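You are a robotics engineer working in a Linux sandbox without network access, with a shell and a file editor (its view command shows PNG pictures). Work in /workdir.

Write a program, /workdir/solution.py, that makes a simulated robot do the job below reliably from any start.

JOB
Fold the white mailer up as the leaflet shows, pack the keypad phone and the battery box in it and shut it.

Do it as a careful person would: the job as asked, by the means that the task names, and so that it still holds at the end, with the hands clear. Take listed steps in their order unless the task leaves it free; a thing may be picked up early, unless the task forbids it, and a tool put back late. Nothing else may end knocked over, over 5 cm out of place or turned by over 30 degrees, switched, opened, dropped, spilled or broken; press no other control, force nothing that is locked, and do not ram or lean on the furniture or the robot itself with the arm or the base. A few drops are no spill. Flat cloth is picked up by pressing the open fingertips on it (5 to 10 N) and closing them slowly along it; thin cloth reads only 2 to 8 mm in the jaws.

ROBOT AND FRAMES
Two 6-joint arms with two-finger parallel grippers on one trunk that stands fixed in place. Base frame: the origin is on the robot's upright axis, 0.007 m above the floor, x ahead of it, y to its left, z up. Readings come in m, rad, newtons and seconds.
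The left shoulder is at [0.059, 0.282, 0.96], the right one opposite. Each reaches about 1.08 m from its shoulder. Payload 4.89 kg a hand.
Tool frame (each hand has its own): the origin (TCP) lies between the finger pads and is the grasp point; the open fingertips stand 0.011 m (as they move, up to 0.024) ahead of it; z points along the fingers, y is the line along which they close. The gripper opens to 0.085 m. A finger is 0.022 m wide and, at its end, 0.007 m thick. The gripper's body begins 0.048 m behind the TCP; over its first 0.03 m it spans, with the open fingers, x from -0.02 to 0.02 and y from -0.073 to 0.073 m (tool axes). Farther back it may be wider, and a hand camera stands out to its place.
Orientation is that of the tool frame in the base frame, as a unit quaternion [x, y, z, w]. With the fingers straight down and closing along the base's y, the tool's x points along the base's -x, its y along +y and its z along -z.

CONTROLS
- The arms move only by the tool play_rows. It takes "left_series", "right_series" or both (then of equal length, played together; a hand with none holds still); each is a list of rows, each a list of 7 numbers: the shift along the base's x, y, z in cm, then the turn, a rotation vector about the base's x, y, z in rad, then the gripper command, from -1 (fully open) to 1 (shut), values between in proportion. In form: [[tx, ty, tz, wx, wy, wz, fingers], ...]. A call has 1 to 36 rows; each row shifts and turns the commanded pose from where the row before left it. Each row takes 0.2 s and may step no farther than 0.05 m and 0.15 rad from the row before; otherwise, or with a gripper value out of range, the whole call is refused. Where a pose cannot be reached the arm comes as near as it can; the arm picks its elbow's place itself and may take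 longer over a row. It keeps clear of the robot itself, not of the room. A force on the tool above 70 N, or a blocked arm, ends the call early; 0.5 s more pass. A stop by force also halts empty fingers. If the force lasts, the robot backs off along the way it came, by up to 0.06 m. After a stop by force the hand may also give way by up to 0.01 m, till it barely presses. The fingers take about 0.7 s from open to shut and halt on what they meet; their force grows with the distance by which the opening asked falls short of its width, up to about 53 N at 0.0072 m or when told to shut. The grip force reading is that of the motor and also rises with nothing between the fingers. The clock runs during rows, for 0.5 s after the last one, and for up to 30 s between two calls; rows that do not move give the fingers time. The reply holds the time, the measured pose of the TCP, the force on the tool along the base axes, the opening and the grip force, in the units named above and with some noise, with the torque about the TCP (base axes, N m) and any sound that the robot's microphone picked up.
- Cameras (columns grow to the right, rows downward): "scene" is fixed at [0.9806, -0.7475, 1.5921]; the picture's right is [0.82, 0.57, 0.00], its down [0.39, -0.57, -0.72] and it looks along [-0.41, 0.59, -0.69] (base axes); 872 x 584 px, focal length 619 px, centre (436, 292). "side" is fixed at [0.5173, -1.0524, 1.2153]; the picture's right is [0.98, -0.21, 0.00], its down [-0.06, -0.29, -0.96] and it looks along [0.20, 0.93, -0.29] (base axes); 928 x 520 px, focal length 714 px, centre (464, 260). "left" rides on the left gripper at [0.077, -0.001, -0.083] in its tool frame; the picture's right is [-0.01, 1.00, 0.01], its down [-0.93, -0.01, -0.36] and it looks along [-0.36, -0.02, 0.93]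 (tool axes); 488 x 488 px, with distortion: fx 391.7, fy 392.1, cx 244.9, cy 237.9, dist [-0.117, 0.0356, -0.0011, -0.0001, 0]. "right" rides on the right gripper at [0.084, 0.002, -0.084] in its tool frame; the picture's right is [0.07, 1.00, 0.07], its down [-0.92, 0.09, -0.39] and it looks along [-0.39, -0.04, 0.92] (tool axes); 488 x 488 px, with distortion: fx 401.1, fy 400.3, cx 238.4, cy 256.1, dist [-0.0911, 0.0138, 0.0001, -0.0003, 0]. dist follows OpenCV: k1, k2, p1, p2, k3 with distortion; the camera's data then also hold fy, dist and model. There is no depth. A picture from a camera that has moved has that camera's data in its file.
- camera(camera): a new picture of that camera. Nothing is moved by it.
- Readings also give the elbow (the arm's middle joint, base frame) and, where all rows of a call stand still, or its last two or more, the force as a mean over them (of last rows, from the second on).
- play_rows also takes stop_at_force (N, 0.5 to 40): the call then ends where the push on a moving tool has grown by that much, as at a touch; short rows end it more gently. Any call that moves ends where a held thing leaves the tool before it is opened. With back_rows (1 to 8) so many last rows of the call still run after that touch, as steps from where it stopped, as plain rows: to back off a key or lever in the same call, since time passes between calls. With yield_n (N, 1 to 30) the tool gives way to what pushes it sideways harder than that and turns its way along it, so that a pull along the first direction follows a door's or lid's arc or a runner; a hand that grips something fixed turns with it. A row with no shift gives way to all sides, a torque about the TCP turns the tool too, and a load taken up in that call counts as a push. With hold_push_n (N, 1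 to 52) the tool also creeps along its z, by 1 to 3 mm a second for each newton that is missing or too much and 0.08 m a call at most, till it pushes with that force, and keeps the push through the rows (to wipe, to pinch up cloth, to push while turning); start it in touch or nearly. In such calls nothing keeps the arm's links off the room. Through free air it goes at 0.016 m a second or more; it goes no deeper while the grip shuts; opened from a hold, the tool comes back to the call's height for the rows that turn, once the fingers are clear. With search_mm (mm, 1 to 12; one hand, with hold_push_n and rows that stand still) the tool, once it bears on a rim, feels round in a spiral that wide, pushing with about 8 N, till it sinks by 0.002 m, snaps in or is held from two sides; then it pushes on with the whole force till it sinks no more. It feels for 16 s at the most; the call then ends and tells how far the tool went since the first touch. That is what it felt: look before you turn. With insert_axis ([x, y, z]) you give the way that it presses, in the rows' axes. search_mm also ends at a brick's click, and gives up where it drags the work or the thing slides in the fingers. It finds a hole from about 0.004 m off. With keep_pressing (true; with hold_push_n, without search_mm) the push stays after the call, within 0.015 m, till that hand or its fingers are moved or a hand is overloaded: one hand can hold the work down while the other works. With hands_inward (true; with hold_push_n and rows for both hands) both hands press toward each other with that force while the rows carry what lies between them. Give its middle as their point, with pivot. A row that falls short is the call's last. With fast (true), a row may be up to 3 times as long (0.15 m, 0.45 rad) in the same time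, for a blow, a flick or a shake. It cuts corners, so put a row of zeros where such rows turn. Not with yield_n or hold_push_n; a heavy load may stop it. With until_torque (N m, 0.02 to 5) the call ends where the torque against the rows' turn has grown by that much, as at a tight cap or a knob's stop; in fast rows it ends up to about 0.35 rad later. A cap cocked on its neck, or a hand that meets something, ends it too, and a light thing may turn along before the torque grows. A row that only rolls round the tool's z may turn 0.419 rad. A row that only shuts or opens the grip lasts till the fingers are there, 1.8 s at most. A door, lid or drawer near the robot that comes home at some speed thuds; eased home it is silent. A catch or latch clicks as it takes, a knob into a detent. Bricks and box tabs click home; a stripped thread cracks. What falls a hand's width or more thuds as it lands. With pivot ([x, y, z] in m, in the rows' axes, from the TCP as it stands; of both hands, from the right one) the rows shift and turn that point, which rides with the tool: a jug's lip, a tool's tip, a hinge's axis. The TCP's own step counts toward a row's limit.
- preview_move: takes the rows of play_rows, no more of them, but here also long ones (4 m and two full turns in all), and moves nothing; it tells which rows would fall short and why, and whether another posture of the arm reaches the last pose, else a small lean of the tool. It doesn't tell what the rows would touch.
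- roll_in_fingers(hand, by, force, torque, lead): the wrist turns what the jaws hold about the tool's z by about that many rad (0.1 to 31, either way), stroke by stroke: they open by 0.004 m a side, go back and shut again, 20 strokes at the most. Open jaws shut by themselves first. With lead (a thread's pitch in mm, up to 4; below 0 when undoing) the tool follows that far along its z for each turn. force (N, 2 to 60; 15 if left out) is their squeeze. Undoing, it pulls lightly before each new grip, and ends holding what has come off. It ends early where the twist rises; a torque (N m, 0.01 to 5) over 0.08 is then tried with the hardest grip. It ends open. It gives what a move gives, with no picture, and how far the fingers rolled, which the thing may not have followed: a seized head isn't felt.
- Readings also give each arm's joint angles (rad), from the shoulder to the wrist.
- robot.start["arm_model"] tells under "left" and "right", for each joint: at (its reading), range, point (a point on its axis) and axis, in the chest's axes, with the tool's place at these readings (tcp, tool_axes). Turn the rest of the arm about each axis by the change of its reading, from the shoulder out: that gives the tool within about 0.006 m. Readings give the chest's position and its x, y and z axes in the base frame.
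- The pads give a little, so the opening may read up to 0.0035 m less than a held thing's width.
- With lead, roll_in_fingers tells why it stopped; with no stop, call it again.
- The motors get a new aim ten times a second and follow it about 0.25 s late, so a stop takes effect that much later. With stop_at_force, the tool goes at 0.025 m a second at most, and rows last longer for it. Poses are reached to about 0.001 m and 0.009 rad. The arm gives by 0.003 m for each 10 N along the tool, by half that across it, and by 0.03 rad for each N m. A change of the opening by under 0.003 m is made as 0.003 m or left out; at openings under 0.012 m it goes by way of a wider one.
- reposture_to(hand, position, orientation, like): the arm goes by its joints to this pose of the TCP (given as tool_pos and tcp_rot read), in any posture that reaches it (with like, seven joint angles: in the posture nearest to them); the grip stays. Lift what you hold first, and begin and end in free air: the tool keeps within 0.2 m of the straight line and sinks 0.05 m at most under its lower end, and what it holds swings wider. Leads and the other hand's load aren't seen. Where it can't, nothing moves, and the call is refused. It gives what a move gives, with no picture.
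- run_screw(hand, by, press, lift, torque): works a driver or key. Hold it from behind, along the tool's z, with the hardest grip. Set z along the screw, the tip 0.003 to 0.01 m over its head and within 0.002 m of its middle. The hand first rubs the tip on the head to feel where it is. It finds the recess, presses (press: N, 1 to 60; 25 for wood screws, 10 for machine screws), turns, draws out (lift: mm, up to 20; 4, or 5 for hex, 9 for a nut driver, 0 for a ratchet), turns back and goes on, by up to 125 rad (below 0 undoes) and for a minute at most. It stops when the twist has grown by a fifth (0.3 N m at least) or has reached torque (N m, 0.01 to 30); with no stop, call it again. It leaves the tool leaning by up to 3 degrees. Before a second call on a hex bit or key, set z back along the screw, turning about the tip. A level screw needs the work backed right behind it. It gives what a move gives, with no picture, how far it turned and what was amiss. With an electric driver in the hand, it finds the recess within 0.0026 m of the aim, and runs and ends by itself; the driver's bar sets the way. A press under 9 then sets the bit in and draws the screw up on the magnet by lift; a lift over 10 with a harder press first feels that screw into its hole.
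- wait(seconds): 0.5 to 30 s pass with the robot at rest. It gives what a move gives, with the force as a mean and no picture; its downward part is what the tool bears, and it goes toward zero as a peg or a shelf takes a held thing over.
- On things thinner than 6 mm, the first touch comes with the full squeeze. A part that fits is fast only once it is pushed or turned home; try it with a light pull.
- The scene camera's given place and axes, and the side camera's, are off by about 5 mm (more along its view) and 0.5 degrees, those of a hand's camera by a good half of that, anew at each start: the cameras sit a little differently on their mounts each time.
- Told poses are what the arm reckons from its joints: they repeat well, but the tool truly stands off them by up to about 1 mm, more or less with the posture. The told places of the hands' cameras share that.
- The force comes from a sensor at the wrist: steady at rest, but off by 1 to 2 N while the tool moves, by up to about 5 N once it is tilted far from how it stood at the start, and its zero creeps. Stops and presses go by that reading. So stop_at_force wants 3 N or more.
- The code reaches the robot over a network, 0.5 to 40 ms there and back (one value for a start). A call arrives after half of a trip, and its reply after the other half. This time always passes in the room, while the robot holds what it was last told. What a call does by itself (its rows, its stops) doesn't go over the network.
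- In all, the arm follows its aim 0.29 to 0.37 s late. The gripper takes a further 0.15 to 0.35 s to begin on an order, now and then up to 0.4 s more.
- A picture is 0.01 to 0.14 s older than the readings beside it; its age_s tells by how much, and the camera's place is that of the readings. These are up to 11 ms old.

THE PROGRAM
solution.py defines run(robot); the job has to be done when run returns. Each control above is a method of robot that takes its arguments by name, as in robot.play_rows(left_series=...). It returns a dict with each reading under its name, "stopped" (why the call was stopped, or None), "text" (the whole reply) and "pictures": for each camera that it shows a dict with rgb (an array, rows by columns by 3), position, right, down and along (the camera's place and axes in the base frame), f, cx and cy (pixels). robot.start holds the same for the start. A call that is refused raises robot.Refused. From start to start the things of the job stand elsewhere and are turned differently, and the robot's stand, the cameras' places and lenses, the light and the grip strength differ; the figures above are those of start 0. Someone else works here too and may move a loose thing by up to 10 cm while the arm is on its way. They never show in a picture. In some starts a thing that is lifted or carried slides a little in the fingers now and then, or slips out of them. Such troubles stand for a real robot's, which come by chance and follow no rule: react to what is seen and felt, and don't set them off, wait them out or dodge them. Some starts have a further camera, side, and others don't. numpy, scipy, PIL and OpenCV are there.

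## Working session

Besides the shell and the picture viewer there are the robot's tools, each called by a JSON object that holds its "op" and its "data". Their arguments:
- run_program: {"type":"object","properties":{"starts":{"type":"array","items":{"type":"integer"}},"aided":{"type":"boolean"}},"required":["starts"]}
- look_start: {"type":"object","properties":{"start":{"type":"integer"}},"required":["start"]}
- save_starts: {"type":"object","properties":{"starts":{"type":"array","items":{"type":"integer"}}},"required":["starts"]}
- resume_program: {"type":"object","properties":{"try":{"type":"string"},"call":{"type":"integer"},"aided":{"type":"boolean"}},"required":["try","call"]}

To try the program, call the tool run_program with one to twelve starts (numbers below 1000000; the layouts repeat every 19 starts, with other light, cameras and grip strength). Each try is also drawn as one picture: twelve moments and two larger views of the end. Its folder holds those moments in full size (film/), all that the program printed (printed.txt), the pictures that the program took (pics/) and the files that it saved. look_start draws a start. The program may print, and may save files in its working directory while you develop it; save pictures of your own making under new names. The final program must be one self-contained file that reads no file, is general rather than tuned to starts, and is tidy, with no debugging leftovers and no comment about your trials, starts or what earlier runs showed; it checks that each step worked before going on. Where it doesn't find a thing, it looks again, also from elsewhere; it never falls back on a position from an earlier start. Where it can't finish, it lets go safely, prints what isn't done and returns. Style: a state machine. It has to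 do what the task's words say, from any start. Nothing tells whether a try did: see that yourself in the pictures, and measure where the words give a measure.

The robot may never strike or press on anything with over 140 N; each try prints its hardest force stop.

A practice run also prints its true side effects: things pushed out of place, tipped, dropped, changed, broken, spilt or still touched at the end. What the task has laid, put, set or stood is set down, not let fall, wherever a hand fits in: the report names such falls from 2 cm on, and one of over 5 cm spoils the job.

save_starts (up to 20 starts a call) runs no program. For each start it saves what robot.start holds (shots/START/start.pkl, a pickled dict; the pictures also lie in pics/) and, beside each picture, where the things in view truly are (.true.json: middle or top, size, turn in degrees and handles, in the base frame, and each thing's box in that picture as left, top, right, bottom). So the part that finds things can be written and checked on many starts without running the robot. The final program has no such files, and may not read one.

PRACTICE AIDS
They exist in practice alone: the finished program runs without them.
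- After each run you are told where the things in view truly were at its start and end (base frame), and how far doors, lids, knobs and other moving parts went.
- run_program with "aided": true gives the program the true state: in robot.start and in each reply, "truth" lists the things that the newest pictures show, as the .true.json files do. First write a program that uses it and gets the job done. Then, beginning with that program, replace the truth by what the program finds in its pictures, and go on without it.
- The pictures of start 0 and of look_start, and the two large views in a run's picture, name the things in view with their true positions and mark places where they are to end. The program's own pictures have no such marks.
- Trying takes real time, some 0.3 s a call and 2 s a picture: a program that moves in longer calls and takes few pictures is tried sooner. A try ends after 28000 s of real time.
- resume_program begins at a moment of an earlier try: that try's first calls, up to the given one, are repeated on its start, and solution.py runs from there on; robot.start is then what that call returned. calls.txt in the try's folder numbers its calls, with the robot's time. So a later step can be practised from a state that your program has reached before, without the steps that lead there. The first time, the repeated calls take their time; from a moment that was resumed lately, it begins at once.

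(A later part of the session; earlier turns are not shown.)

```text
truly, at the start (base frame, m): white mailer middle [0.721, 0.044, 0.745], turned -17.0 degrees; keypad phone middle [0.631, 0.356, 0.752], turned -45.0 degrees; white mailer inside top [0.722, 0.048, 0.747], turned -17.0 degrees; battery box middle [0.931, -0.228, 0.753], turned 113.0 degrees; white mailer left inner wall middle [0.542, 0.1, 0.745], turned to 0.0 degrees (shut 90.0, open 0.0); white mailer left wall top middle [0.572, 0.09, 0.745], turned to 0.0 degrees (shut 90.0, open 0.0); white mailer left back ear middle [0.637, 0.156, 0.745], turned to 0.0 degrees (shut 90.0, open 0.0); white mailer left outer wall middle [0.604, 0.081, 0.745], turned to -0.0 degrees (shut 90.0, open 0.0); white mailer left lid wing middle [0.672, 0.233, 0.745], turned to 0.0 degrees (shut 90.0, open 0.0); white mailer left front ear middle [0.588, -0.001, 0.745], turned to -0.0 degrees (shut 90.0, open 0.0); white mailer back wall middle [0.746, 0.124, 0.745], turned to -0.0 degrees (shut 90.0, open 0.0); white mailer lid middle [0.771, 0.202, 0.745], turned to -0.0 degrees (shut 90.0, open 0.0); white mailer tuck flap middle [0.794, 0.276, 0.745], turned to -0.0 degrees (shut 90.0, open 0.0); white mailer front wall middle [0.696, -0.036, 0.745], turned to 0.0 degrees (shut 90.0, open 0.0)
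truly, at the end (base frame, m): white mailer middle [0.629, 0.104, 0.745], turned -101.0 degrees; white mailer left wall top middle [0.646, 0.193, 0.804], turned to 93.6 degrees (shut 90.0, open 0.0); white mailer right wall top middle [0.611, 0.016, 0.805], turned to 88.5 degrees (shut 90.0, open 0.0); white mailer left outer wall middle [0.647, 0.196, 0.775], turned to 89.6 degrees (shut 90.0, open 0.0); white mailer left lid wing middle [0.646, 0.183, 0.781], turned to 94.3 degrees (shut 90.0, open 0.0); white mailer right outer wall middle [0.611, 0.013, 0.775], turned to 89.5 degrees (shut 90.0, open 0.0); white mailer right lid wing middle [0.614, 0.025, 0.781], turned to 94.4 degrees (shut 90.0, open 0.0); white mailer left inner wall middle [0.646, 0.189, 0.775], turned to 85.7 degrees (shut 90.0, open 0.0); white mailer right inner wall middle [0.612, 0.02, 0.776], turned to 90.8 degrees (shut 90.0, open 0.0); white mailer lid middle [0.629, 0.104, 0.802], turned to 91.5 degrees (shut 90.0, open 0.0); white mailer front wall middle [0.576, 0.115, 0.775], turned to 89.3 degrees (shut 90.0, open 0.0); white mailer tuck flap middle [0.579, 0.114, 0.774], turned to 88.1 degrees (shut 90.0, open 0.0); white mailer back wall middle [0.681, 0.094, 0.775], turned to 91.0 degrees (shut 90.0, open 0.0); leaflet middle [0.944, 0.34, 0.877], turned -43.0 degrees
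truly, parts that move: white mailer left inner wall turns from 90 (shut) to 0 (open) degrees: 0 at the start, 0 to 106.9 on the way, 85.7 at the end; white mailer left wall top turns from 90 (shut) to 0 (open) degrees: 0 at the start, 0 to 98.2 on the way, 93.6 at the end; white mailer left back ear turns from 90 (shut) to 0 (open) degrees: 0 at the start, -16.7 to 159.7 on the way, 89.5 at the end; white mailer left outer wall turns from 90 (shut) to 0 (open) degrees: -0 at the start, -0.1 to 90.5 on the way, 89.6 at the end; white mailer left lid wing turns from 90 (shut) to 0 (open) degrees: 0 at the start, 0 to 162.9 on the way, 94.3 at the end; white mailer left front ear turns from 90 (shut) to 0 (open) degrees: -0 at the start, -22.4 to 161.1 on the way, 89.5 at the end; white mailer back wall turns from 90 (shut) to 0 (open) degrees: -0 at the start, -0 to 143.8 on the way, 91 at the end; white mailer lid turns from 90 (shut) to 0 (open) degrees: -0 at the start, -42.8 to 91.5 on the way, 91.5 at the end

start 12: the program ran to its end; ended at 962 s after 380 calls; force stops 1, the hardest at 70 N; side effects: none; picture: runs/063_start12/film.png
truly, at the start (base frame, m): white mailer middle [0.78, -0.203, 0.737], turned -10.0 degrees; keypad phone middle [0.882, -0.388, 0.744], turned 118.0 degrees; white mailer inside top [0.781, -0.199, 0.739], turned -10.0 degrees; battery box middle [0.605, 0.142, 0.744], turned -171.0 degrees; white mailer left front ear middle [0.654, -0.264, 0.737], turned to -0.0 degrees (shut 90.0, open 0.0); white mailer front wall middle [0.766, -0.285, 0.737], turned to 0.0 degrees (shut 90.0, open 0.0); white mailer right front ear middle [0.878, -0.304, 0.737], turned to -0.0 degrees (shut 90.0, open 0.0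); white mailer left lid wing middle [0.707, -0.021, 0.737], turned to 0.0 degrees (shut 90.0, open 0.0); white mailer left outer wall middle [0.659, -0.181, 0.737], turned to -0.0 degrees (shut 90.0, open 0.0); white mailer left wall top middle [0.627, -0.176, 0.737], turned to 0.0 degrees (shut 90.0, open 0.0); white mailer left inner wall middle [0.595, -0.17, 0.737], turned to 0.0 degrees (shut 90.0, open 0.0); white mailer tuck flap middle [0.823, 0.037, 0.737], turned to -0.0 degrees (shut 90.0, open 0.0); white mailer left back ear middle [0.683, -0.102, 0.737], turned to 0.0 degrees (shut 90.0, open 0.0); white mailer lid middle [0.809, -0.04, 0.737], turned to -0.0 degrees (shut 90.0, open 0.0); white mailer right outer wall middle [0.901, -0.224, 0.737], turned to -0.0 degrees (shut 90.0, open 0.0); case lid middle [0.999, -0.593, 0.752], turned -66.0 degrees
truly, at the end (base frame, m): white mailer middle [0.579, 0.028, 0.737], turned -125.0 degrees; keypad phone middle [0.882, -0.388, 0.744], turned 118.0 degrees; white mailer inside top [0.582, 0.025, 0.739], turned -125.0 degrees; battery box middle [0.568, 0.268, 0.744], turned -170.0 degrees
truly, parts that move: white mailer left front ear turns from 90 (shut) to 0 (open) degrees: -0 at the start, -10.6 to 159 on the way, 91.7 at the end; white mailer front wall turns from 90 (shut) to 0 (open) degrees: 0 at the start, 0 to 138.9 on the way, 55.8 at the end; white mailer right front ear turns from 90 (shut) to 0 (open) degrees: -0 at the start, -10.6 to 137.3 on the way, 78.7 at the end; white mailer left lid wing turns from 90 (shut) to 0 (open) degrees: 0 at the start, 0 to 8 on the way, 1.5 at the end; white mailer left outer wall turns from 90 (shut) to 0 (open) degrees: -0 at the start, -0.1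 to 2.1 on the way, 0 at the end; white mailer left wall top turns from 90 (shut) to 0 (open) degrees: 0 at the start, 0 to 0.9 on the way, 0.7 at the end; white mailer left inner wall turns from 90 (shut) to 0 (open) degrees: 0 at the start, 0 to 0 on the way, -0 at the end; white mailer tuck flap turns from 90 (shut) to 0 (open) degrees: -0 at the start, -0 to 1.7 on the way, 1.2 at the end

start 13: the program ran to its end; ended at 749 s after 360 calls; force stops 0; side effects: none; picture: runs/063_start13/film.png
truly, at the start (base frame, m): white mailer middle [0.578, -0.27, 0.749], turned -53.0 degrees; keypad phone middle [0.429, 0.064, 0.755], turned -90.0 degrees; white mailer inside top [0.581, -0.268, 0.751], turned -53.0 degrees; battery box middle [0.905, -0.33, 0.757], turned 69.0 degrees; white mailer right front ear middle [0.582, -0.41, 0.749], turned to -0.0 degrees (shut 90.0, open 0.0); white mailer front wall middle [0.512, -0.321, 0.749], turned to -0.0 degrees (shut 90.0, open 0.0); white mailer right outer wall middle [0.653, -0.368, 0.749], turned to -0.0 degrees (shut 90.0, open 0.0); white mailer left front ear middle [0.444, -0.23, 0.749], turned to -0.0 degrees (shut 90.0, open 0.0); white mailer right wall top middle [0.673, -0.394, 0.749], turned to 0.0 degrees (shut 90.0, open 0.0); white mailer right inner wall middle [0.692, -0.42, 0.749], turned to 0.0 degrees (shut 90.0, open 0.0); white mailer left outer wall middle [0.503, -0.173, 0.749], turned to -0.0 degrees (shut 90.0, open 0.0); white mailer left lid wing middle [0.647, -0.087, 0.749], turned to 0.0 degrees (shut 90.0, open 0.0); white mailer right back ear middle [0.712, -0.311, 0.749], turned to 0.0 degrees (shut 90.0, open 0.0); white mailer back wall middle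 [0.644, -0.219, 0.749], turned to -0.0 degrees (shut 90.0, open 0.0); white mailer left back ear middle [0.574, -0.13, 0.749], turned to 0.0 degrees (shut 90.0, open 0.0); leaflet middle [0.847, 0.149, 0.88], turned -48.0 degrees
truly, at the end (base frame, m): white mailer left wall top middle [0.609, 0.021, 0.808], turned to 92.5 degrees (shut 90.0, open 0.0); white mailer right wall top middle [0.584, -0.158, 0.808], turned to 93.3 degrees (shut 90.0, open 0.0); white mailer left outer wall middle [0.61, 0.024, 0.779], turned to 89.5 degrees (shut 90.0, open 0.0); white mailer left lid wing middle [0.609, 0.011, 0.784], turned to 93.7 degrees (shut 90.0, open 0.0); white mailer right outer wall middle [0.584, -0.161, 0.779], turned to 89.5 degrees (shut 90.0, open 0.0); white mailer right lid wing middle [0.586, -0.149, 0.784], turned to 93.1 degrees (shut 90.0, open 0.0); white mailer left inner wall middle [0.609, 0.017, 0.779], turned to 86.8 degrees (shut 90.0, open 0.0); white mailer right inner wall middle [0.585, -0.154, 0.779], turned to 86.0 degrees (shut 90.0, open 0.0); white mailer lid middle [0.597, -0.069, 0.806], turned to 91.5 degrees (shut 90.0, open 0.0); white mailer front wall middle [0.543, -0.061, 0.779], turned to 89.3 degrees (shut 90.0, open 0.0); white mailer tuck flap middle [0.546, -0.062, 0.778], turned to 88.1 degrees (shut 90.0, open 0.0); leaflet middle [0.854, 0.154, 0.88], turned -49.0 degrees; white mailer back wall middle [0.65, -0.076, 0.779], turned to 91.1 degrees (shut 90.0, open 0.0)
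truly, parts that move: white mailer right front ear turns from 90 (shut) to 0 (open) degrees: -0 at the start, -22.5 to 161.3 on the way, 89.5 at the end; white mailer front wall turns from 90 (shut) to 0 (open) degrees: -0 at the start, -0 to 144.5 on the way, 89.3 at the end; white mailer right outer wall turns from 90 (shut) to 0 (open) degrees: -0 at the start, -0 to 90.5 on the way, 89.5 at the end; white mailer left front ear turns from 90 (shut) to 0 (open) degrees: -0 at the start, -22.5 to 162.1 on the way, 89.5 at the end; white mailer right wall top turns from 90 (shut) to 0 (open) degrees: 0 at the start, 0 to 94.7 on the way, 93.3 at the end; white mailer right inner wall turns from 90 (shut) to 0 (open) degrees: 0 at the start, 0 to 111.2 on the way, 86 at the end; white mailer left outer wall turns from 90 (shut) to 0 (open) degrees: -0 at the start, -0.1 to 90.5 on the way, 89.5 at the end; white mailer left lid wing turns from 90 (shut) to 0 (open) degrees: 0 at the start, 0 to 162.4 on the way, 93.7 at the end

start 15: the program ran to its end; ended at 793 s after 378 calls; force stops 0; side effects: none; picture: runs/063_start15/film.png
truly, at the start (base frame, m): white mailer middle [0.719, 0.017, 0.75], turned 120.0 degrees; keypad phone middle [0.768, -0.261, 0.757], turned 57.0 degrees; white mailer inside top [0.715, 0.015, 0.751], turned 120.0 degrees; battery box middle [0.491, 0.265, 0.757], turned -75.0 degrees; white mailer right inner wall middle [0.625, 0.18, 0.75], turned to 0.0 degrees (shut 90.0, open 0.0); white mailer right wall top middle [0.641, 0.152, 0.75], turned to 0.0 degrees (shut 90.0, open 0.0); white mailer right outer wall middle [0.658, 0.124, 0.75], turned to -0.0 degrees (shut 90.0, open 0.0); white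 mailer right front ear middle [0.734, 0.157, 0.75], turned to -0.0 degrees (shut 90.0, open 0.0); white mailer right back ear middle [0.591, 0.075, 0.75], turned to 0.0 degrees (shut 90.0, open 0.0); white mailer tuck flap middle [0.507, -0.104, 0.75], turned to -0.0 degrees (shut 90.0, open 0.0); white mailer left lid wing middle [0.626, -0.155, 0.75], turned to 0.0 degrees (shut 90.0, open 0.0); white mailer lid middle [0.575, -0.065, 0.75], turned to -0.0 degrees (shut 90.0, open 0.0); white mailer right lid wing middle [0.523, 0.025, 0.75], turned to 0.0 degrees (shut 90.0, open 0.0); white mailer left back ear middle [0.704, -0.122, 0.75], turned to 0.0 degrees (shut 90.0, open 0.0); white mailer back wall middle [0.646, -0.024, 0.75], turned to -0.0 degrees (shut 90.0, open 0.0); white mailer front wall middle [0.791, 0.058, 0.75], turned to 0.0 degrees (shut 90.0, open 0.0)
truly, at the end (base frame, m): white mailer left wall top middle [0.614, 0.063, 0.809], turned to 92.4 degrees (shut 90.0, open 0.0); white mailer right wall top middle [0.588, -0.115, 0.809], turned to 90.5 degrees (shut 90.0, open 0.0); white mailer left outer wall middle [0.614, 0.067, 0.78], turned to 89.5 degrees (shut 90.0, open 0.0); white mailer left lid wing middle [0.613, 0.054, 0.785], turned to 94.0 degrees (shut 90.0, open 0.0); white mailer right outer wall middle [0.588, -0.119, 0.78], turned to 89.5 degrees (shut 90.0, open 0.0); white mailer right lid wing middle [0.591, -0.106, 0.785], turned to 93.8 degrees (shut 90.0, open 0.0); white mailer left inner wall middle [0.613, 0.06, 0.78], turned to 86.9 degrees (shut 90.0, open 0.0); white mailer right inner wall middle [0.589, -0.111, 0.78], turned to 88.8 degrees (shut 90.0, open 0.0); white mailer lid middle [0.602, -0.026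, 0.807], turned to 91.5 degrees (shut 90.0, open 0.0); white mailer front wall middle [0.547, -0.018, 0.779], turned to 89.4 degrees (shut 90.0, open 0.0); white mailer tuck flap middle [0.55, -0.019, 0.778], turned to 88.1 degrees (shut 90.0, open 0.0); white mailer back wall middle [0.654, -0.033, 0.78], turned to 91.0 degrees (shut 90.0, open 0.0); leaflet middle [0.961, 0.157, 0.881], turned -57.0 degrees
truly, parts that move: white mailer right inner wall turns from 90 (shut) to 0 (open) degrees: 0 at the start, 0 to 110.8 on the way, 88.8 at the end; white mailer right wall top turns from 90 (shut) to 0 (open) degrees: 0 at the start, 0 to 91.8 on the way, 90.5 at the end; white mailer right outer wall turns from 90 (shut) to 0 (open) degrees: -0 at the start, -0 to 90.5 on the way, 89.5 at the end; white mailer right front ear turns from 90 (shut) to 0 (open) degrees: -0 at the start, -22.9 to 163.5 on the way, 89.5 at the end; white mailer right back ear turns from 90 (shut) to 0 (open) degrees: 0 at the start, -20.8 to 158.5 on the way, 89.5 at the end; white mailer tuck flap turns from 90 (shut) to 0 (open) degrees: -0 at the start, -0.4 to 120.4 on the way, 88.1 at the end; white mailer left lid wing turns from 90 (shut) to 0 (open) degrees: 0 at the start, 0 to 162.7 on the way, 94 at the end; white mailer lid turns from 90 (shut) to 0 (open) degrees: -0 at the start, -42.8 to 91.5 on the way, 91.5 at the end

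start 17: the program ran to its end; ended at 929 s after 487 calls; force stops 0; side effects: none; picture: runs/063_start17/film.png
truly, at the start (base frame, m): white mailer middle [0.739, -0.286, 0.746], turned 96.0 degrees; keypad phone middle [0.468, 0.098, 0.752], turned -28.0 degrees; white mailer inside top [0.735, -0.286, 0.747], turned 96.0 degrees; battery box middle [0.852, -0.528, 0.753], turned -44.0 degrees; white mailer left lid wing middle [0.585, -0.406, 0.746], turned to 0.0 degrees (shut 90.0, open 0.0); white mailer tuck flap middle [0.497, -0.311, 0.746], turned to -0.0 degrees (shut 90.0, open 0.0); white mailer lid middle [0.575, -0.303, 0.746], turned to -0.0 degrees (shut 90.0, open 0.0); white mailer left back ear middle [0.669, -0.407, 0.746], turned to 0.0 degrees (shut 90.0, open 0.0); white mailer right inner wall middle [0.72, -0.098, 0.746], turned to 0.0 degrees (shut 90.0, open 0.0); white mailer right back ear middle [0.646, -0.181, 0.746], turned to 0.0 degrees (shut 90.0, open 0.0); white mailer right wall top middle [0.723, -0.131, 0.746], turned to 0.0 degrees (shut 90.0, open 0.0); white mailer right lid wing middle [0.564, -0.2, 0.746], turned to 0.0 degrees (shut 90.0, open 0.0); white mailer back wall middle [0.656, -0.294, 0.746], turned to -0.0 degrees (shut 90.0, open 0.0); white mailer right outer wall middle [0.727, -0.163, 0.746], turned to -0.0 degrees (shut 90.0, open 0.0); white mailer left wall top middle [0.755, -0.441, 0.746], turned to 0.0 degrees (shut 90.0, open 0.0); white mailer left inner wall middle [0.759, -0.473, 0.746], turned to 0.0 degrees (shut 90.0, open 0.0)
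truly, at the end (base frame, m): white mailer left wall top middle [0.575, 0.085, 0.805], turned to 92.9 degrees (shut 90.0, open 0.0); white mailer right wall top middle [0.543, -0.093, 0.805], turned to 88.4 degrees (shut 90.0, open 0.0); white mailer left outer wall middle [0.575, 0.088, 0.775], turned to 89.5 degrees (shut 90.0, open 0.0); white mailer left lid wing middle [0.574, 0.075, 0.781], turned to 93.3 degrees (shut 90.0, open 0.0); white mailer right outer wall middle [0.542, -0.096, 0.775], turned to 89.5 degrees (shut 90.0, open 0.0); white mailer right lid wing middle [0.546, -0.084, 0.781], turned to 93.6 degrees (shut 90.0, open 0.0); white mailer left inner wall middle [0.574, 0.081, 0.775], turned to 86.4 degrees (shut 90.0, open 0.0); white mailer right inner wall middle [0.544, -0.089, 0.776], turned to 90.9 degrees (shut 90.0, open 0.0); white mailer lid middle [0.559, -0.004, 0.802], turned to 91.5 degrees (shut 90.0, open 0.0); white mailer front wall middle [0.505, 0.005, 0.775], turned to 89.3 degrees (shut 90.0, open 0.0); white mailer tuck flap middle [0.508, 0.005, 0.774], turned to 88.1 degrees (shut 90.0, open 0.0); white mailer back wall middle [0.611, -0.014, 0.775], turned to 91.1 degrees (shut 90.0, open 0.0); light switch rocker middle [0.856, 0.362, 1.197], turned to 7.0 degrees (shut -7.0, open 7.0); leaflet middle [0.928, 0.074, 0.877], turned -50.0 degrees
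truly, parts that move: white mailer left lid wing turns from 90 (shut) to 0 (open) degrees: 0 at the start, 0 to 161.5 on the way, 93.3 at the end; white mailer tuck flap turns from 90 (shut) to 0 (open) degrees: -0 at the start, -0.5 to 121.7 on the way, 88.1 at the end; white mailer lid turns from 90 (shut) to 0 (open) degrees: -0 at the start, -43.1 to 91.5 on the way, 91.5 at the end; white mailer left back ear turns from 90 (shut) to 0 (open) degrees: 0 at the start, -18.9 to 160 on the way, 89.5 at the end; white mailer right inner wall turns from 90 (shut) to 0 (open) degrees: 0 at the start, 0 to 112.6 on the way, 90.9 at the end; white mailer right back ear turns from 90 (shut) to 0 (open) degrees: 0 at the start, -18.9 to 161 on the way, 89.5 at the end; white mailer right wall top turns from 90 (shut) to 0 (open) degrees: 0 at the start, 0 to 89.8 on the way, 88.4 at the end; white mailer right lid wing turns from 90 (shut) to 0 (open) degrees: 0 at the start, 0 to 162.6 on the way, 93.6 at the end

start 18: the program ran to its end; ended at 771 s after 365 calls; force stops 0; side effects: none; picture: runs/063_start18/film.png
truly, at the start (base frame, m): white mailer middle [0.678, -0.005, 0.734], turned -23.0 degrees; keypad phone middle [0.375, 0.291, 0.74], turned -64.0 degrees; white mailer inside top [0.68, -0.001, 0.736], turned -23.0 degrees; battery box middle [0.762, -0.203, 0.742], turned 90.0 degrees; white mailer left lid wing middle [0.646, 0.188, 0.734], turned to 0.0 degrees (shut 90.0, open 0.0); white mailer left back ear middle [0.605, 0.115, 0.734], turned to 0.0 degrees (shut 90.0, open 0.0); white mailer front wall middle [0.646, -0.082, 0.734], turned to 0.0 degrees (shut 90.0, open 0.0); white mailer lid middle [0.742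, 0.148, 0.734], turned to -0.0 degrees (shut 90.0, open 0.0); white mailer right front ear middle [0.752, -0.124, 0.734], turned to -0.0 degrees (shut 90.0, open 0.0); white mailer tuck flap middle [0.772, 0.22, 0.734], turned to -0.0 degrees (shut 90.0, open 0.0); white mailer left front ear middle [0.542, -0.037, 0.734], turned to -0.0 degrees (shut 90.0, open 0.0); white mailer left inner wall middle [0.505, 0.067, 0.734], turned to 0.0 degrees (shut 90.0, open 0.0); white mailer left wall top middle [0.534, 0.055, 0.734], turned to 0.0 degrees (shut 90.0, open 0.0); white mailer left outer wall middle [0.565, 0.042, 0.734], turned to -0.0 degrees (shut 90.0, open 0.0); white mailer back wall middle [0.71, 0.072, 0.734], turned to -0.0 degrees (shut 90.0, open 0.0); white mailer right outer wall middle [0.792, -0.052, 0.734], turned to -0.0 degrees (shut 90.0, open 0.0)
truly, at the end (base frame, m): white mailer middle [0.625, 0.115, 0.734], turned -98.0 degrees; white mailer left wall top middle [0.638, 0.204, 0.793], turned to 92.8 degrees (shut 90.0, open 0.0); white mailer right wall top middle [0.613, 0.025, 0.793], turned to 91.9 degrees (shut 90.0, open 0.0); white mailer left front ear middle [0.608, 0.208, 0.763], turned to 89.5 degrees (shut 90.0, open 0.0); white mailer left outer wall middle [0.638, 0.207, 0.764], turned to 89.5 degrees (shut 90.0, open 0.0); white mailer left lid wing middle [0.638, 0.195, 0.77], turned to 93.2 degrees (shut 90.0, open 0.0); white mailer right outer wall middle [0.612, 0.022, 0.764], turned to 89.5 degrees (shut 90.0, open 0.0); white mailer right lid wing middle [0.615, 0.035, 0.77], turned to 92.8 degrees (shut 90.0, open 0.0); white mailer left inner wall middle [0.637, 0.2, 0.764], turned to 86.5 degrees (shut 90.0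, open 0.0); white mailer right inner wall middle [0.613, 0.029, 0.764], turned to 87.4 degrees (shut 90.0, open 0.0); white mailer lid middle [0.626, 0.115, 0.791], turned to 91.5 degrees (shut 90.0, open 0.0); white mailer front wall middle [0.572, 0.122, 0.764], turned to 89.3 degrees (shut 90.0, open 0.0); white mailer tuck flap middle [0.575, 0.122, 0.763], turned to 88.1 degrees (shut 90.0, open 0.0); white mailer back wall middle [0.678, 0.107, 0.764], turned to 91.0 degrees (shut 90.0, open 0.0); leaflet middle [0.982, 0.232, 0.866], turned -57.0 degrees
truly, parts that move: white mailer left lid wing turns from 90 (shut) to 0 (open) degrees: 0 at the start, 0 to 161.8 on the way, 93.2 at the end; white mailer left back ear turns from 90 (shut) to 0 (open) degrees: 0 at the start, -16.9 to 160 on the way, 89.5 at the end; white mailer front wall turns from 90 (shut) to 0 (open) degrees: 0 at the start, 0 to 145 on the way, 89.3 at the end; white mailer lid turns from 90 (shut) to 0 (open) degrees: -0 at the start, -44.2 to 91.5 on the way, 91.5 at the end; white mailer right front ear turns from 90 (shut) to 0 (open) degrees: -0 at the start, -23.9 to 161.8 on the way, 89.5 at the end; white mailer tuck flap turns from 90 (shut) to 0 (open) degrees: -0 at the start, -0.2 to 123.4 on the way, 88.1 at the end; white mailer left front ear turns from 90 (shut) to 0 (open) degrees: -0 at the start, -23.9 to 161.6 on the way, 89.5 at the end; white mailer left inner wall turns from 90 (shut) to 0 (open) degrees: 0 at the start, 0 to 108.8 on the way, 86.5 at the end
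```

```bash
cd /workdir; rm -rf src_v7; cp -r src src_v7; ./sm 063_start12 | cut -c1-330; echo; grep -c "== recover" runs/063_*/log.txt; grep -h '!!' runs/063_*/log.txt | cut -c1-120
```

```text
#### 063_start12

survey 0 > plan [ 777.3 -201.9 732.6] -10 ('battery box',) ['c28'] [617. -22.] -85 
make_room 17 > LEAF(1036,101 -50) 22 > plan [ 777.3 -201.9 732.6] -10 () ['c28'] [617. -22.] -85 
slide_blank 63 | 0.67 [-2.8 0.5] -0.1 | 0.95 [-1.5 -2.5] -0.3 > plan [614.3 -20.7 732.6] -85 () [] [614. -21.] -85 
measure 81 
lift_front 100 | 0.98 [-0. 0.1] -0.4 | 0.98 [ 0. -0.5] -0.4 F=33/34 
raise_back 119 | 0.96 [ 0.2 -0.2] -0.3 F=33/34 B=28/28 
fold_front 133 fold_front: a hand did not get through: stopped in row 11 (right hand): the force on the tool passed its limit at 70 N (the readings are from after the stop); the commanded pose is now the measured on 
recover 136 | 0.86 [ 0.2 -0.5] 0.1 F=72/72 floor=-0 F=72/72 B=28/28 
fold_back 145 | 0.82 [0.2 0.4] -0.0 F=72/72 B=85/84 
fold_ears 162 | 0.92 [ 0. -0.4] -0.0 F=55/56 B=80/79 lfe=93/92 lbe=93/93 
fold_ears 181 | 0.92 [-0.1 0.1] 0.0 F=60/61 B=79/78 rfe=77/79 rbe=93/94 
roll_side 200 | 0.75 [0. 0.1] 0.2 L=-7/1!! ro=0/0 check: roll_side did not take 
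recover 231 | 0.75 [ 0. -0.] 0.3 ro=-0/0 L=-7/1!! 
roll_side 237 | 0.73 [ 0.3 -0.1] -0.5 L=-8/1!! ro=-0/0 check: roll_side did not take 
recover 268 | 0.73 [ 0.6 -0.3] -0.5 ro=-0/0 L=-8/1!! 
roll_side 274 | 0.76 [0.1 0.6] -0.4 L=-6/1 ro=-0/-0 check: roll_side did not take 
recover 305 | 0.75 [0. 0.5] -0.4 ro=-0/-0 L=-6/1 
roll_side 311 | 0.72 [ 0.3 -0.3] -0.4 L=-8/1!! ro=-0/-0 check: roll_side did not take 
recover 342 | 0.71 [ 0.2 -0.3] -0.4 ro=-0/-0 L=-8/1!! 
roll_side 348 | 0.71 [0.3 0.4] -0.6 L=-7/1!! ro=-0/-0 check: roll_side did not take 
give_up 379 Not done: roll side, roll side, pack, pack, fold wing, fold wing, fold flap, tuck flap, press lid real 1162 20:25:11 

runs/063_start1/log.txt:0
runs/063_start10/log.txt:3
runs/063_start11/log.txt:0
runs/063_start12/log.txt:5
runs/063_start13/log.txt:0
runs/063_start15/log.txt:0
runs/063_start17/log.txt:1
runs/063_start18/log.txt:0
runs/063_start3/log.txt:2
runs/063_start4/log.txt:0
runs/063_start6/log.txt:0
runs/063_start9/log.txt:0
> obs sup 0.89 2.4s err [ 0.4 -0.8] 0.3 L=85/86 T=109/93!! phone battery box
> obs sup 0.95 2.2s err [ 0.1 -1.2] 0.0 L=86/86 T=109/94!! battery box phone
> obs sup 0.85 2.2s err [-0.5 -1.3] -0.2 L=85/86 T=109/93!! battery box phone
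> obs sup 0.82 1.7s err [-0.2 -1.5] -0.2 L=82/92!! battery box phone
> obs sup 0.75 6.7s err [0.  0.1] 0.2 L=-7/1!! ro=0/0
> obs sup 0.75 6.8s err [ 0. -0.] 0.3 ro=-0/0 L=-7/1!!
> obs sup 0.73 6.7s err [ 0.3 -0.1] -0.5 L=-8/1!! ro=-0/0
> obs sup 0.73 6.3s err [ 0.6 -0.3] -0.5 ro=-0/0 L=-8/1!!
> obs sup 0.72 6.2s err [ 0.3 -0.3] -0.4 L=-8/1!! ro=-0/-0
> obs sup 0.71 6.0s err [ 0.2 -0.3] -0.4 ro=-0/-0 L=-8/1!!
> obs sup 0.71 5.9s err [0.3 0.4] -0.6 L=-7/1!! ro=-0/-0
> obs sup 0.94 2.3s err [-0.1 -1. ] 0.1 L=85/87 T=108/93!! battery box phone
> obs sup 0.90 1.8s err [ 0. -1.] 0.2 L=83/92!! battery box phone
> obs sup 0.91 2.2s err [-0.2 -1.1] 0.0 L=89/88 T=106/92!! battery box phone
> obs sup 0.93 2.3s err [ 0.9 -1.2] 0.1 L=89/88 T=106/91!! battery box phone
> obs sup 0.91 12.7s err [-1.2  0.7] 0.2 B=10/11 floor=-10 F=59/33!! B=10/11
> obs sup 0.88 2.8s err [-0.4 -0.3] 0.4 L=85/88 T=108/92!! battery box phone
> obs sup 0.87 2.1s err [-0.3 -0.2] 0.5 L=82/91!! battery box phone
> obs sup 0.96 2.3s err [-0.3 -0.6] 0.0 L=88/87 T=107/92!! battery box phone
> obs sup 0.85 1.8s err [-0.8 -0.6] -0.0 L=82/92!! battery box phone
```

View /workdir/runs/063_start12/film.png

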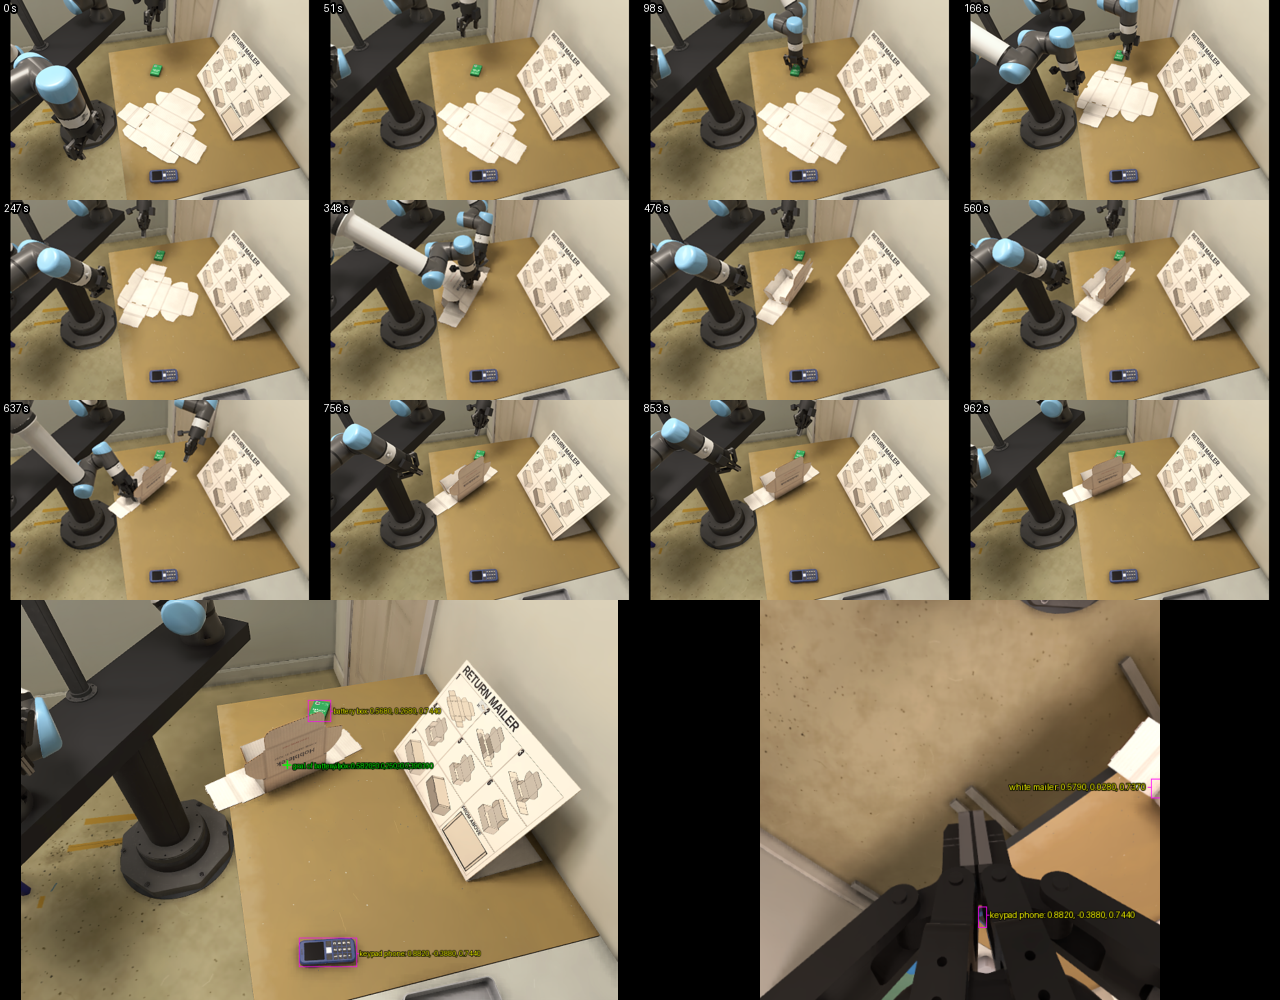

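```bash
cd /workdir && grep -n "== fold_front" -B8 -A5 runs/063_start12/log.txt | cut -c1-200; for s in 3 10 17; do ./sm 063_start$s | grep -B1 -A1 "^recover" | cut -c1-300; done; for s in 1 3 4 6 9 10 11 13 15 17 18; do grep "fold_front" runs/063_start$s/log.txt | sed -n 4p | cut -c1-160; done
```

```text
110-#125 t268 raise_back lF(0,-2,29) R(39,-107,77) e(-1,0,-1) F(-1,-2,-2) box(0,8,29 0/30) F=34 B=30
111-#126 t270 let_go L(-31,92,16) e(-1,0,-1) F(-1,0,0) lo=1
112-#127 t274 step_aside L(-180,-70,200) e(0,0,0) F(0,-1,0)
113-#128 t278 bear_down R(40,18,40) e(0,0,0) F(-1,0,0)
114-#129 t280 bear_down R(40,18,3) e(0,0,14) F(0,-9,34) box(0,0,1 0/0) B=28 ro=1
115-#130 t281 bear_down R(40,18,3) e(0,3,16) F(0,-3,36)
116-> obs sup 0.96 1.8s err [ 0.2 -0.2] -0.3 F=33/34 B=28/28
117-== check 133
118:== fold_front 133
119-#134 t286 fold_front L(-45,-139,8) e(0,0,0) F(1,-1,2) rF(0,-3,36) box(0,0,1 0/0)
120-#135 t289 fold_front L(-46,-50,45) e(-1,-1,0) F(1,-5,0) rF(0,-3,36) F=109
121-#136 t292 fold_front L(-45,-25,34) e(0,0,0) F(0,-3,5) rF(1,-3,6) box(0,2,1 -1/0) F=139 lfe=-11 rfe=-11 lo=0 ro=0 stopped in row 11 (right hand): the force on the tool passed its limit at 70 N (the
122-fold_front: a hand did not get through: stopped in row 11 (right hand): the force on the tool passed its limit at 70 N (the readings are from after the stop); the commanded pose is now the measure
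123-== recover 136
raise_back 151 | 0.94 [-0.7 0.8] 0.3 F=31/33 B=2/4 check: raise_back did not take 
recover 165 | 0.91 [-1.2 0.7] 0.2 B=10/11 floor=-10 F=59/33!! B=10/11 
raise_back 173 | 0.94 [-0.9 0.9] -0.5 F=31/33 B=2/4 check: raise_back did not take 
recover 187 | 0.80 [-1.3 0.9] -0.5 B=5/12 floor=-5 F=40/33 B=5/12 
raise_back 195 | 0.95 [-1. 1.4] 0.3 F=31/33 B=21/22 
pack 246 | 0.78 [0. 0.2] -0.1 pack: a hand did not get through: stopped in row 6 (right hand): the held thing left the tool; the commanded pose is now the measured one 
recover 266 | 0.90 [-0.3 -0. ] -0.2 L=-18/-17 
pack 276 pack: a hand did not get through: stopped in row 2 (right hand): the held thing left the tool; the commanded pose is now the measured one 
recover 294 | 0.90 [-0.3 0. ] -0.2 L=-18/-17 
pack 304 pack: a hand did not get through: stopped in row 2 (right hand): the held thing left the tool; the commanded pose is now the measured one 
recover 322 | 0.90 [-0.3 -0.1] -0.2 L=-18/-17 
pack 332 | 0.78 [0. 0.1] -0.2 | 0.91 [-0.6 -0.6] 0.1 L=-18/-17 phone 
pack 273 pack: there was nothing between the fingers 
recover 366 | 0.90 [ 0.1 -0.1] 0.0 L=-19/-19 phone 
pack 374 | 0.86 [0.5 0.1] 0.0 phone | 0.89 [-0.4 -0.1] -0.1 L=-19/-19 battery box phone 
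#103 t221 fold_front L(-44,-25,31) e(1,-3,3) F(-2,-11,5) rF(1,0,35) F=143 lfe=-17 rfe=-17 lo=0 ro=0
#212 t432 fold_front lF(0,1,36) R(45,-25,31) e(0,-4,3) F(-1,-12,8) box(1,0,2 -0/0) F=144 lfe=-19 rfe=-19 lo=0 ro=0
#102 t207 fold_front L(-45,-25,31) e(0,-4,3) F(1,-11,7) rF(-1,0,33) F=143 lfe=-17 rfe=-17 lo=0 ro=0
#87 t183 fold_front lF(-4,-2,36) R(45,-25,30) e(0,-4,3) F(1,-9,6) box(-1,0,1 0/0) F=143 lfe=-17 rfe=-17
#87 t178 fold_front L(-46,-25,31) e(-1,-4,3) F(-1,-9,8) rF(1,-2,34) box(1,0,2 -1/0) F=143 lfe=-17 rfe=-17
#133 t271 fold_front L(-45,-24,31) e(0,-3,3) F(-1,-8,5) rF(2,-2,35) box(1,1,1 0/0) F=142 lfe=-15 rfe=-15 lo=0 ro=0
#123 t245 fold_front L(-45,-25,31) e(0,-4,3) F(1,-12,7) rF(2,1,34) box(-1,0,1 0/0) F=143 lfe=-17 rfe=-17 lo=0 ro=0
#89 t198 fold_front L(-45,-25,31) e(0,-4,3) F(0,-9,6) rF(0,0,33) F=143 lfe=-17 rfe=-17 lo=0 ro=0
#105 t227 fold_front L(-45,-25,30) e(0,-4,3) F(-2,-12,7) rF(-1,-1,38) F=143 lfe=-17 rfe=-17 lo=0 ro=0
#129 t279 fold_front L(-45,-24,30) e(0,-3,3) F(0,-12,8) rF(1,-1,35) box(0,1,2 -0/0) F=144 lfe=-19 rfe=-19 lo=0 ro=0
#90 t203 fold_front L(-45,-25,31) e(0,-4,4) F(-2,-11,7) rF(2,-1,35) F=144 lfe=-18 rfe=-18 lo=0 ro=0
```

```bash
cd /workdir && cat ln; ./ln 063_start3 140 207 190
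```

```text
#!/bin/bash
# ./ln RUN FROM TO : log lines between call numbers
awk -v a=$2 -v b=$3 '/^#/{n=substr($1,2)+0} n>=a&&n<=b' /workdir/runs/$1/log.txt | cut -c1-${4:-260}
#140 t276 bear_down R(0,20,43) e(0,0,0) F(-2,-2,0)
#141 t279 bear_down R(0,20,8) e(0,0,21) F(-7,-15,57)
#142 t280 bear_down R(0,20,8) e(1,4,17) F(-2,-3,44)
#143 t282 lift_front L(-27,-117,0) e(-1,-5,1) F(1,-17,4) rF(-2,-2,43)
#144 t286 lift_front L(-27,-78,55) e(-1,-2,4) F(-2,-8,10) rF(0,-1,42) box(1,1,2 -0/0) F=69
#145 t289 lift_front L(-26,-126,51) e(0,1,0) F(1,0,0) rF(-1,-2,43) F=33
#146 t290 let_go R(0,21,20) e(0,0,0) F(-2,-2,-1)
#147 t294 step_aside L(-180,-69,200) e(0,1,0) F(2,2,2) R(179,-70,199) e(-1,0,-1) F(-3,-1,-1)
> obs sup 0.97 1.8s err [-0.7  0.9] -0.4 F=32/33
== check 151
== raise_back 151
#152 t299 bear_down R(29,93,40) e(-1,1,0) F(-1,-1,0) box(1,-1,2 0/0)
#153 t302 bear_down R(29,92,5) e(-1,0,14) F(-3,-11,36) near93
#154 t302 bear_down R(29,92,5) e(0,3,13) F(-2,-4,32) near94
#155 t305 raise_back L(-40,-136,8) e(0,1,0) F(2,0,2) rF(-2,-4,33)
#156 t311 raise_back L(-40,17,140) e(0,1,0) F(2,-1,2) rF(-2,-3,33) box(0,31,51 -1/65) F=47 B=65 lo=2 ro=2
#157 t313 raise_back L(-40,-106,77) e(0,2,0) F(2,1,2) rF(-2,-3,32) box(0,7,29 -1/30) F=33 B=30
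#158 t315 let_go R(28,93,16) e(-1,1,-1) F(-1,-1,0) lo=1 ro=1 near99
#159 t318 step_aside R(179,-69,199) e(-1,1,-1) F(-3,-2,0)
#160 t322 bear_down L(-40,20,40) e(0,2,0) F(2,0,1)
#161 t324 bear_down L(-40,20,3) e(0,2,15) F(-6,-4,36) box(0,0,2 -1/0) B=4 L=-3
#162 t325 bear_down L(-40,20,3) e(2,3,16) F(1,-2,37)
> obs sup 0.94 1.7s err [-0.7  0.8] 0.3 F=31/33 B=2/4
== check 165
check: raise_back did not take
== recover 165
#166 t329 let_go L(-39,21,15) e(0,2,0) F(1,1,0) box(1,0,11 -0/9) B=11 L=-2
#167 t331 withdraw L(-65,21,80) e(0,1,0) F(2,1,0)
#168 t333 step_aside R(181,-70,200) e(1,0,0) F(-2,-1,0)
#169 t336 step_aside L(-180,-70,200) e(0,0,0) F(1,2,1)
> obs sup 0.91 12.7s err [-1.2  0.7] 0.2 B=10/11 floor=-10 F=59/33!! B=10/11
== raise_back 173
#174 t353 bear_down R(30,93,41) e(0,1,0) F(-1,-1,0) box(1,-1,11 -0/9) rw=-1
#175 t355 bear_down R(30,93,5) e(0,1,14) F(-2,-11,35) box(1,-1,13 -0/11) L=0 lo=2 ro=2 rw=0 near92
#176 t356 bear_down R(30,93,5) e(1,3,13) F(-3,-2,32) near92
#177 t359 raise_back L(-40,-138,8) e(0,-1,0) F(2,0,1) rF(-4,-3,32)
#178 t364 raise_back L(-41,34,131) e(-1,-2,1) F(1,-6,2) rF(-4,2,30) box(1,40,55 -0/76) F=44 B=76 lbe=-3 lo=3 ro=1
#179 t367 raise_back L(-40,-87,87) e(0,0,1) F(2,1,1) rF(-4,-1,31) box(-1,11,35 -0/37) F=33 B=37 lbe=-0 lo=2
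#180 t368 let_go R(31,94,17) e(1,0,0) F(-1,-1,0) box(0,9,34 -0/36) B=36 lo=1 near97
#181 t372 step_aside R(181,-70,200) e(1,0,0) F(-3,-2,-1)
#182 t375 bear_down L(-41,18,41) e(-1,0,1) F(1,1,1)
#183 t378 bear_down L(-40,18,3) e(0,0,15) F(-4,-3,33) box(0,-1,2 -0/0) B=4 L=-3 ro=1
#184 t378 bear_down L(-41,18,3) e(1,1,17) F(-2,-2,38)
> obs sup 0.94 1.8s err [-0.9  0.9] -0.5 F=31/33 B=2/4
== check 187
check: raise_back did not take
== recover 187
#188 t382 let_go L(-40,17,16) e(0,0,1) F(1,1,0) box(1,0,12 0/10) B=12 L=-2
#189 t384 withdraw L(-66,17,80) e(0,0,1) F(1,1,1)
#190 t386 step_aside R(180,-69,200) e(0,1,0) F(-2,-2,0)
#191 t389 step_aside L(-180,-70,200) e(0,0,0) F(2,1,1)
> obs sup 0.80 2.3s err [-1.3  0.9] -0.5 B=5/12 floor=-5 F=40/33 B=5/12
== raise_back 195
#196 t395 bear_down R(30,92,40) e(0,0,-1) F(-1,-1,0) box(1,-1,12 0/10) rw=-1
#197 t397 bear_down R(30,92,5) e(0,0,14) F(-3,-11,35) box(1,-1,13 0/12) L=0 lo=2 ro=2 rw=0 near92
#198 t398 bear_down R(30,92,5) e(0,2,13) F(-2,-4,32) near93
#199 t401 raise_back L(-41,-137,9) e(-1,0,1) F(2,1,1) rF(-1,-5,32)
#200 t407 raise_back L(-41,22,139) e(-1,0,1) F(1,-1,2) rF(-2,-4,32) box(0,35,54 -1/71) F=40 B=70 lbe=-2 lo=3
#201 t410 raise_back L(-40,-102,80) e(0,0,-1) F(2,1,1) rF(-2,-4,32) box(1,7,31 -1/31) F=33 B=31 lbe=-0
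#202 t411 let_go R(30,92,17) e(0,0,-1) F(-1,-1,0) box(1,6,30 -1/31) lo=1 ro=1 near99
#203 t415 step_aside R(180,-70,200) e(0,0,0) F(-3,-2,-1)
#204 t419 bear_down L(-40,19,40) e(0,1,0) F(1,2,1)
#205 t422 bear_down L(-40,18,3) e(0,0,15) F(-5,-4,33) box(1,-3,2 -1/0) B=22 L=-2
#206 t422 bear_down L(-40,18,3) e(2,2,17) F(-1,0,37)
> obs sup 0.95 1.8s err [-1.   1.4] 0.3 F=31/33 B=21/22
== check 209
== fold_front 209
```

```bash
cd /workdir && sed -n '/^== pack 246/,/^== pack 3[4-9]/p' runs/063_start10/log.txt | grep -v "step_aside\|withdraw" | cut -c1-150 | awk '!/grip_gently/ || /\/[1-9]/'
```

```text
== pack 246
#247 t545 look_at R(125,264,232) e(0,1,0) F(0,1,0) w85 box(0,0,1 0/0)
  items phone [957. -30.] 115x49 err [-0. -0.] 0
#250 t550 pick R(83,340,90) e(0,1,0) F(0,0,1) w85
  items phone [959. -29.] 117x53 err [-2.  1.] 0
#252 t551 pick R(82,342,32) e(0,1,0) F(1,1,1) w75
#253 t553 pick R(82,342,5) e(0,1,0) F(0,1,2) w75
#261 t565 grip_gently R(81,343,4) e(0,1,-1) F(0,1,1) w49 [47.3>48.8/17.3]
#262 t566 carry R(81,342,29) e(0,1,-1) F(0,1,0) w49 [47.3>48.8/17.3]
> obs sup 0.78 3.4s err [0.  0.2] -0.1
#266 t572 carry R(200,261,29) e(0,0,0) F(0,0,0) w48 [47.3>48.0/0.1] box(0,0,1 0/0) stopped in row 6 (right hand): the held thing left the tool; the co
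pack: a hand did not get through: stopped in row 6 (right hand): the held thing left the tool; the commanded pose is now the measured one
== recover 266
#267 t573 set_down R(200,261,19) e(0,0,0) F(1,-1,2) w48 [47.3>47.7/0.2] touch
#268 t575 set_down R(201,261,20) e(0,0,0) F(1,0,1) w55 [54.7>54.7/0.1]
#269 t576 set_down R(200,260,90) e(0,0,0) F(1,1,1) w55 [54.7>54.7/0.1]
> obs sup 0.90 1.9s err [-0.3 -0. ] -0.2 L=-18/-17
== pack 276
#277 t589 look_at R(123,267,231) e(0,0,0) F(0,1,0) w85 box(0,0,1 0/0)
  items phone [913. -89.] 117x49 err [-2. -1.] 1
#280 t595 pick R(151,311,90) e(0,1,0) F(1,0,0) w85
  items phone [915. -89.] 114x54 err [-3.  1.] 1
#282 t596 pick R(150,312,32) e(0,0,0) F(0,0,0) w76
#283 t598 pick R(150,312,4) e(0,0,0) F(0,0,0) w76
#291 t609 grip_gently R(149,312,4) e(0,0,0) F(0,0,-1) w49 [48.2>49.3/1.5]
#292 t610 grip_gently R(149,312,4) e(0,0,0) F(0,0,-1) w49 [50.1>49.3/1.1]
#293 t612 grip_gently R(149,312,4) e(0,0,0) F(0,0,0) w49 [45.9>49.3/17.3]
#294 t613 carry R(150,312,28) e(0,0,0) F(0,0,0) w46 [45.9>46.4/0.0] stopped in row 2 (right hand): the held thing left the tool; the commanded pose is
pack: a hand did not get through: stopped in row 2 (right hand): the held thing left the tool; the commanded pose is now the measured one
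== recover 294
#295 t614 set_down R(150,313,17) e(0,0,0) F(0,1,1) w46 [45.9>46.4/0.1] touch
#296 t616 set_down R(150,313,18) e(0,0,-1) F(0,0,0) w53 [53.4>53.1/0.1]
#297 t617 set_down R(150,312,88) e(0,-1,-1) F(0,0,0) w53 [53.4>53.1/0.1]
> obs sup 0.90 1.8s err [-0.3  0. ] -0.2 L=-18/-17
== pack 304
#305 t630 look_at R(174,261,240) e(-1,0,0) F(0,0,0) w85 box(0,0,1 0/0)
  items phone [916. -90.] 115x49 err [-1.  0.] 0
#308 t636 pick R(151,313,91) e(0,0,1) F(1,0,1) w85
  items phone [917. -89.] 114x54 err [-3.  1.] 0
#310 t637 pick R(149,314,33) e(-1,0,1) F(0,1,0) w76
#311 t639 pick R(149,314,4) e(-1,0,0) F(0,0,1) w76
#319 t650 grip_gently R(149,314,4) e(-1,0,0) F(0,0,0) w49 [48.2>48.8/1.5]
#320 t651 grip_gently R(149,314,4) e(-1,0,0) F(0,0,0) w49 [50.2>48.8/1.3]
#321 t653 grip_gently R(149,314,4) e(-1,0,0) F(0,0,0) w49 [46.0>48.8/15.6]
#322 t654 carry R(149,314,29) e(0,0,0) F(0,0,0) w46 [46.0>46.1/0.0] stopped in row 2 (right hand): the held thing left the tool; the commanded pose is
pack: a hand did not get through: stopped in row 2 (right hand): the held thing left the tool; the commanded pose is now the measured one
== recover 322
#323 t656 set_down R(149,315,17) e(0,1,0) F(0,0,2) w46 [46.0>46.1/0.0] touch
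#324 t657 set_down R(149,315,19) e(0,1,0) F(0,0,0) w53 [53.1>52.8/0.1]
#325 t659 set_down R(149,315,89) e(0,1,0) F(0,0,0) w53 [53.1>52.8/0.0]
> obs sup 0.90 1.8s err [-0.3 -0.1] -0.2 L=-18/-17
== pack 332
#333 t672 look_at R(175,263,240) e(1,0,0) F(0,0,0) w85 box(0,0,1 0/0)
  items phone [917. -92.] 115x49 err [-1. -0.] 0
#336 t677 pick R(152,315,90) e(1,0,0) F(0,0,1) w85
  items phone [918. -92.] 116x54 err [-1.  1.] -1
#338 t679 pick R(152,316,32) e(-1,0,0) F(0,0,1) w76
#339 t681 pick R(152,316,4) e(0,0,0) F(0,0,1) w76
#347 t692 grip_gently R(152,316,4) e(0,0,0) F(0,0,0) w49 [48.4>48.8/1.2]
#348 t693 grip_gently R(152,316,4) e(0,0,0) F(0,0,0) w49 [50.4>48.8/1.3]
#349 t694 grip_gently R(152,316,4) e(0,0,0) F(0,0,0) w49 [46.2>48.8/16.5]
#350 t696 carry R(153,316,29) e(0,0,1) F(0,0,-1) w49 [46.2>48.8/16.4]
> obs sup 0.78 3.4s err [0.  0.1] -0.2
#354 t705 carry R(0,-3,51) e(0,-1,1) F(0,0,-1) w49 [46.2>48.8/16.2] box(0,0,1 0/0)
#355 t707 set_down R(0,-3,19) e(0,0,0) F(0,1,0) w49 [46.2>48.8/16.4]
#356 t708 set_down R(0,-3,20) e(0,0,0) F(0,0,1) w56 [55.8>56.3/0.0] box(0,2,1 0/0)
#357 t710 set_down R(0,-3,90) e(0,0,0) F(1,0,0) w56 [55.8>56.3/0.1]
> obs sup 0.91 1.9s err [-0.6 -0.6] 0.1 L=-18/-17 phone
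== check 362
== pack 362
```

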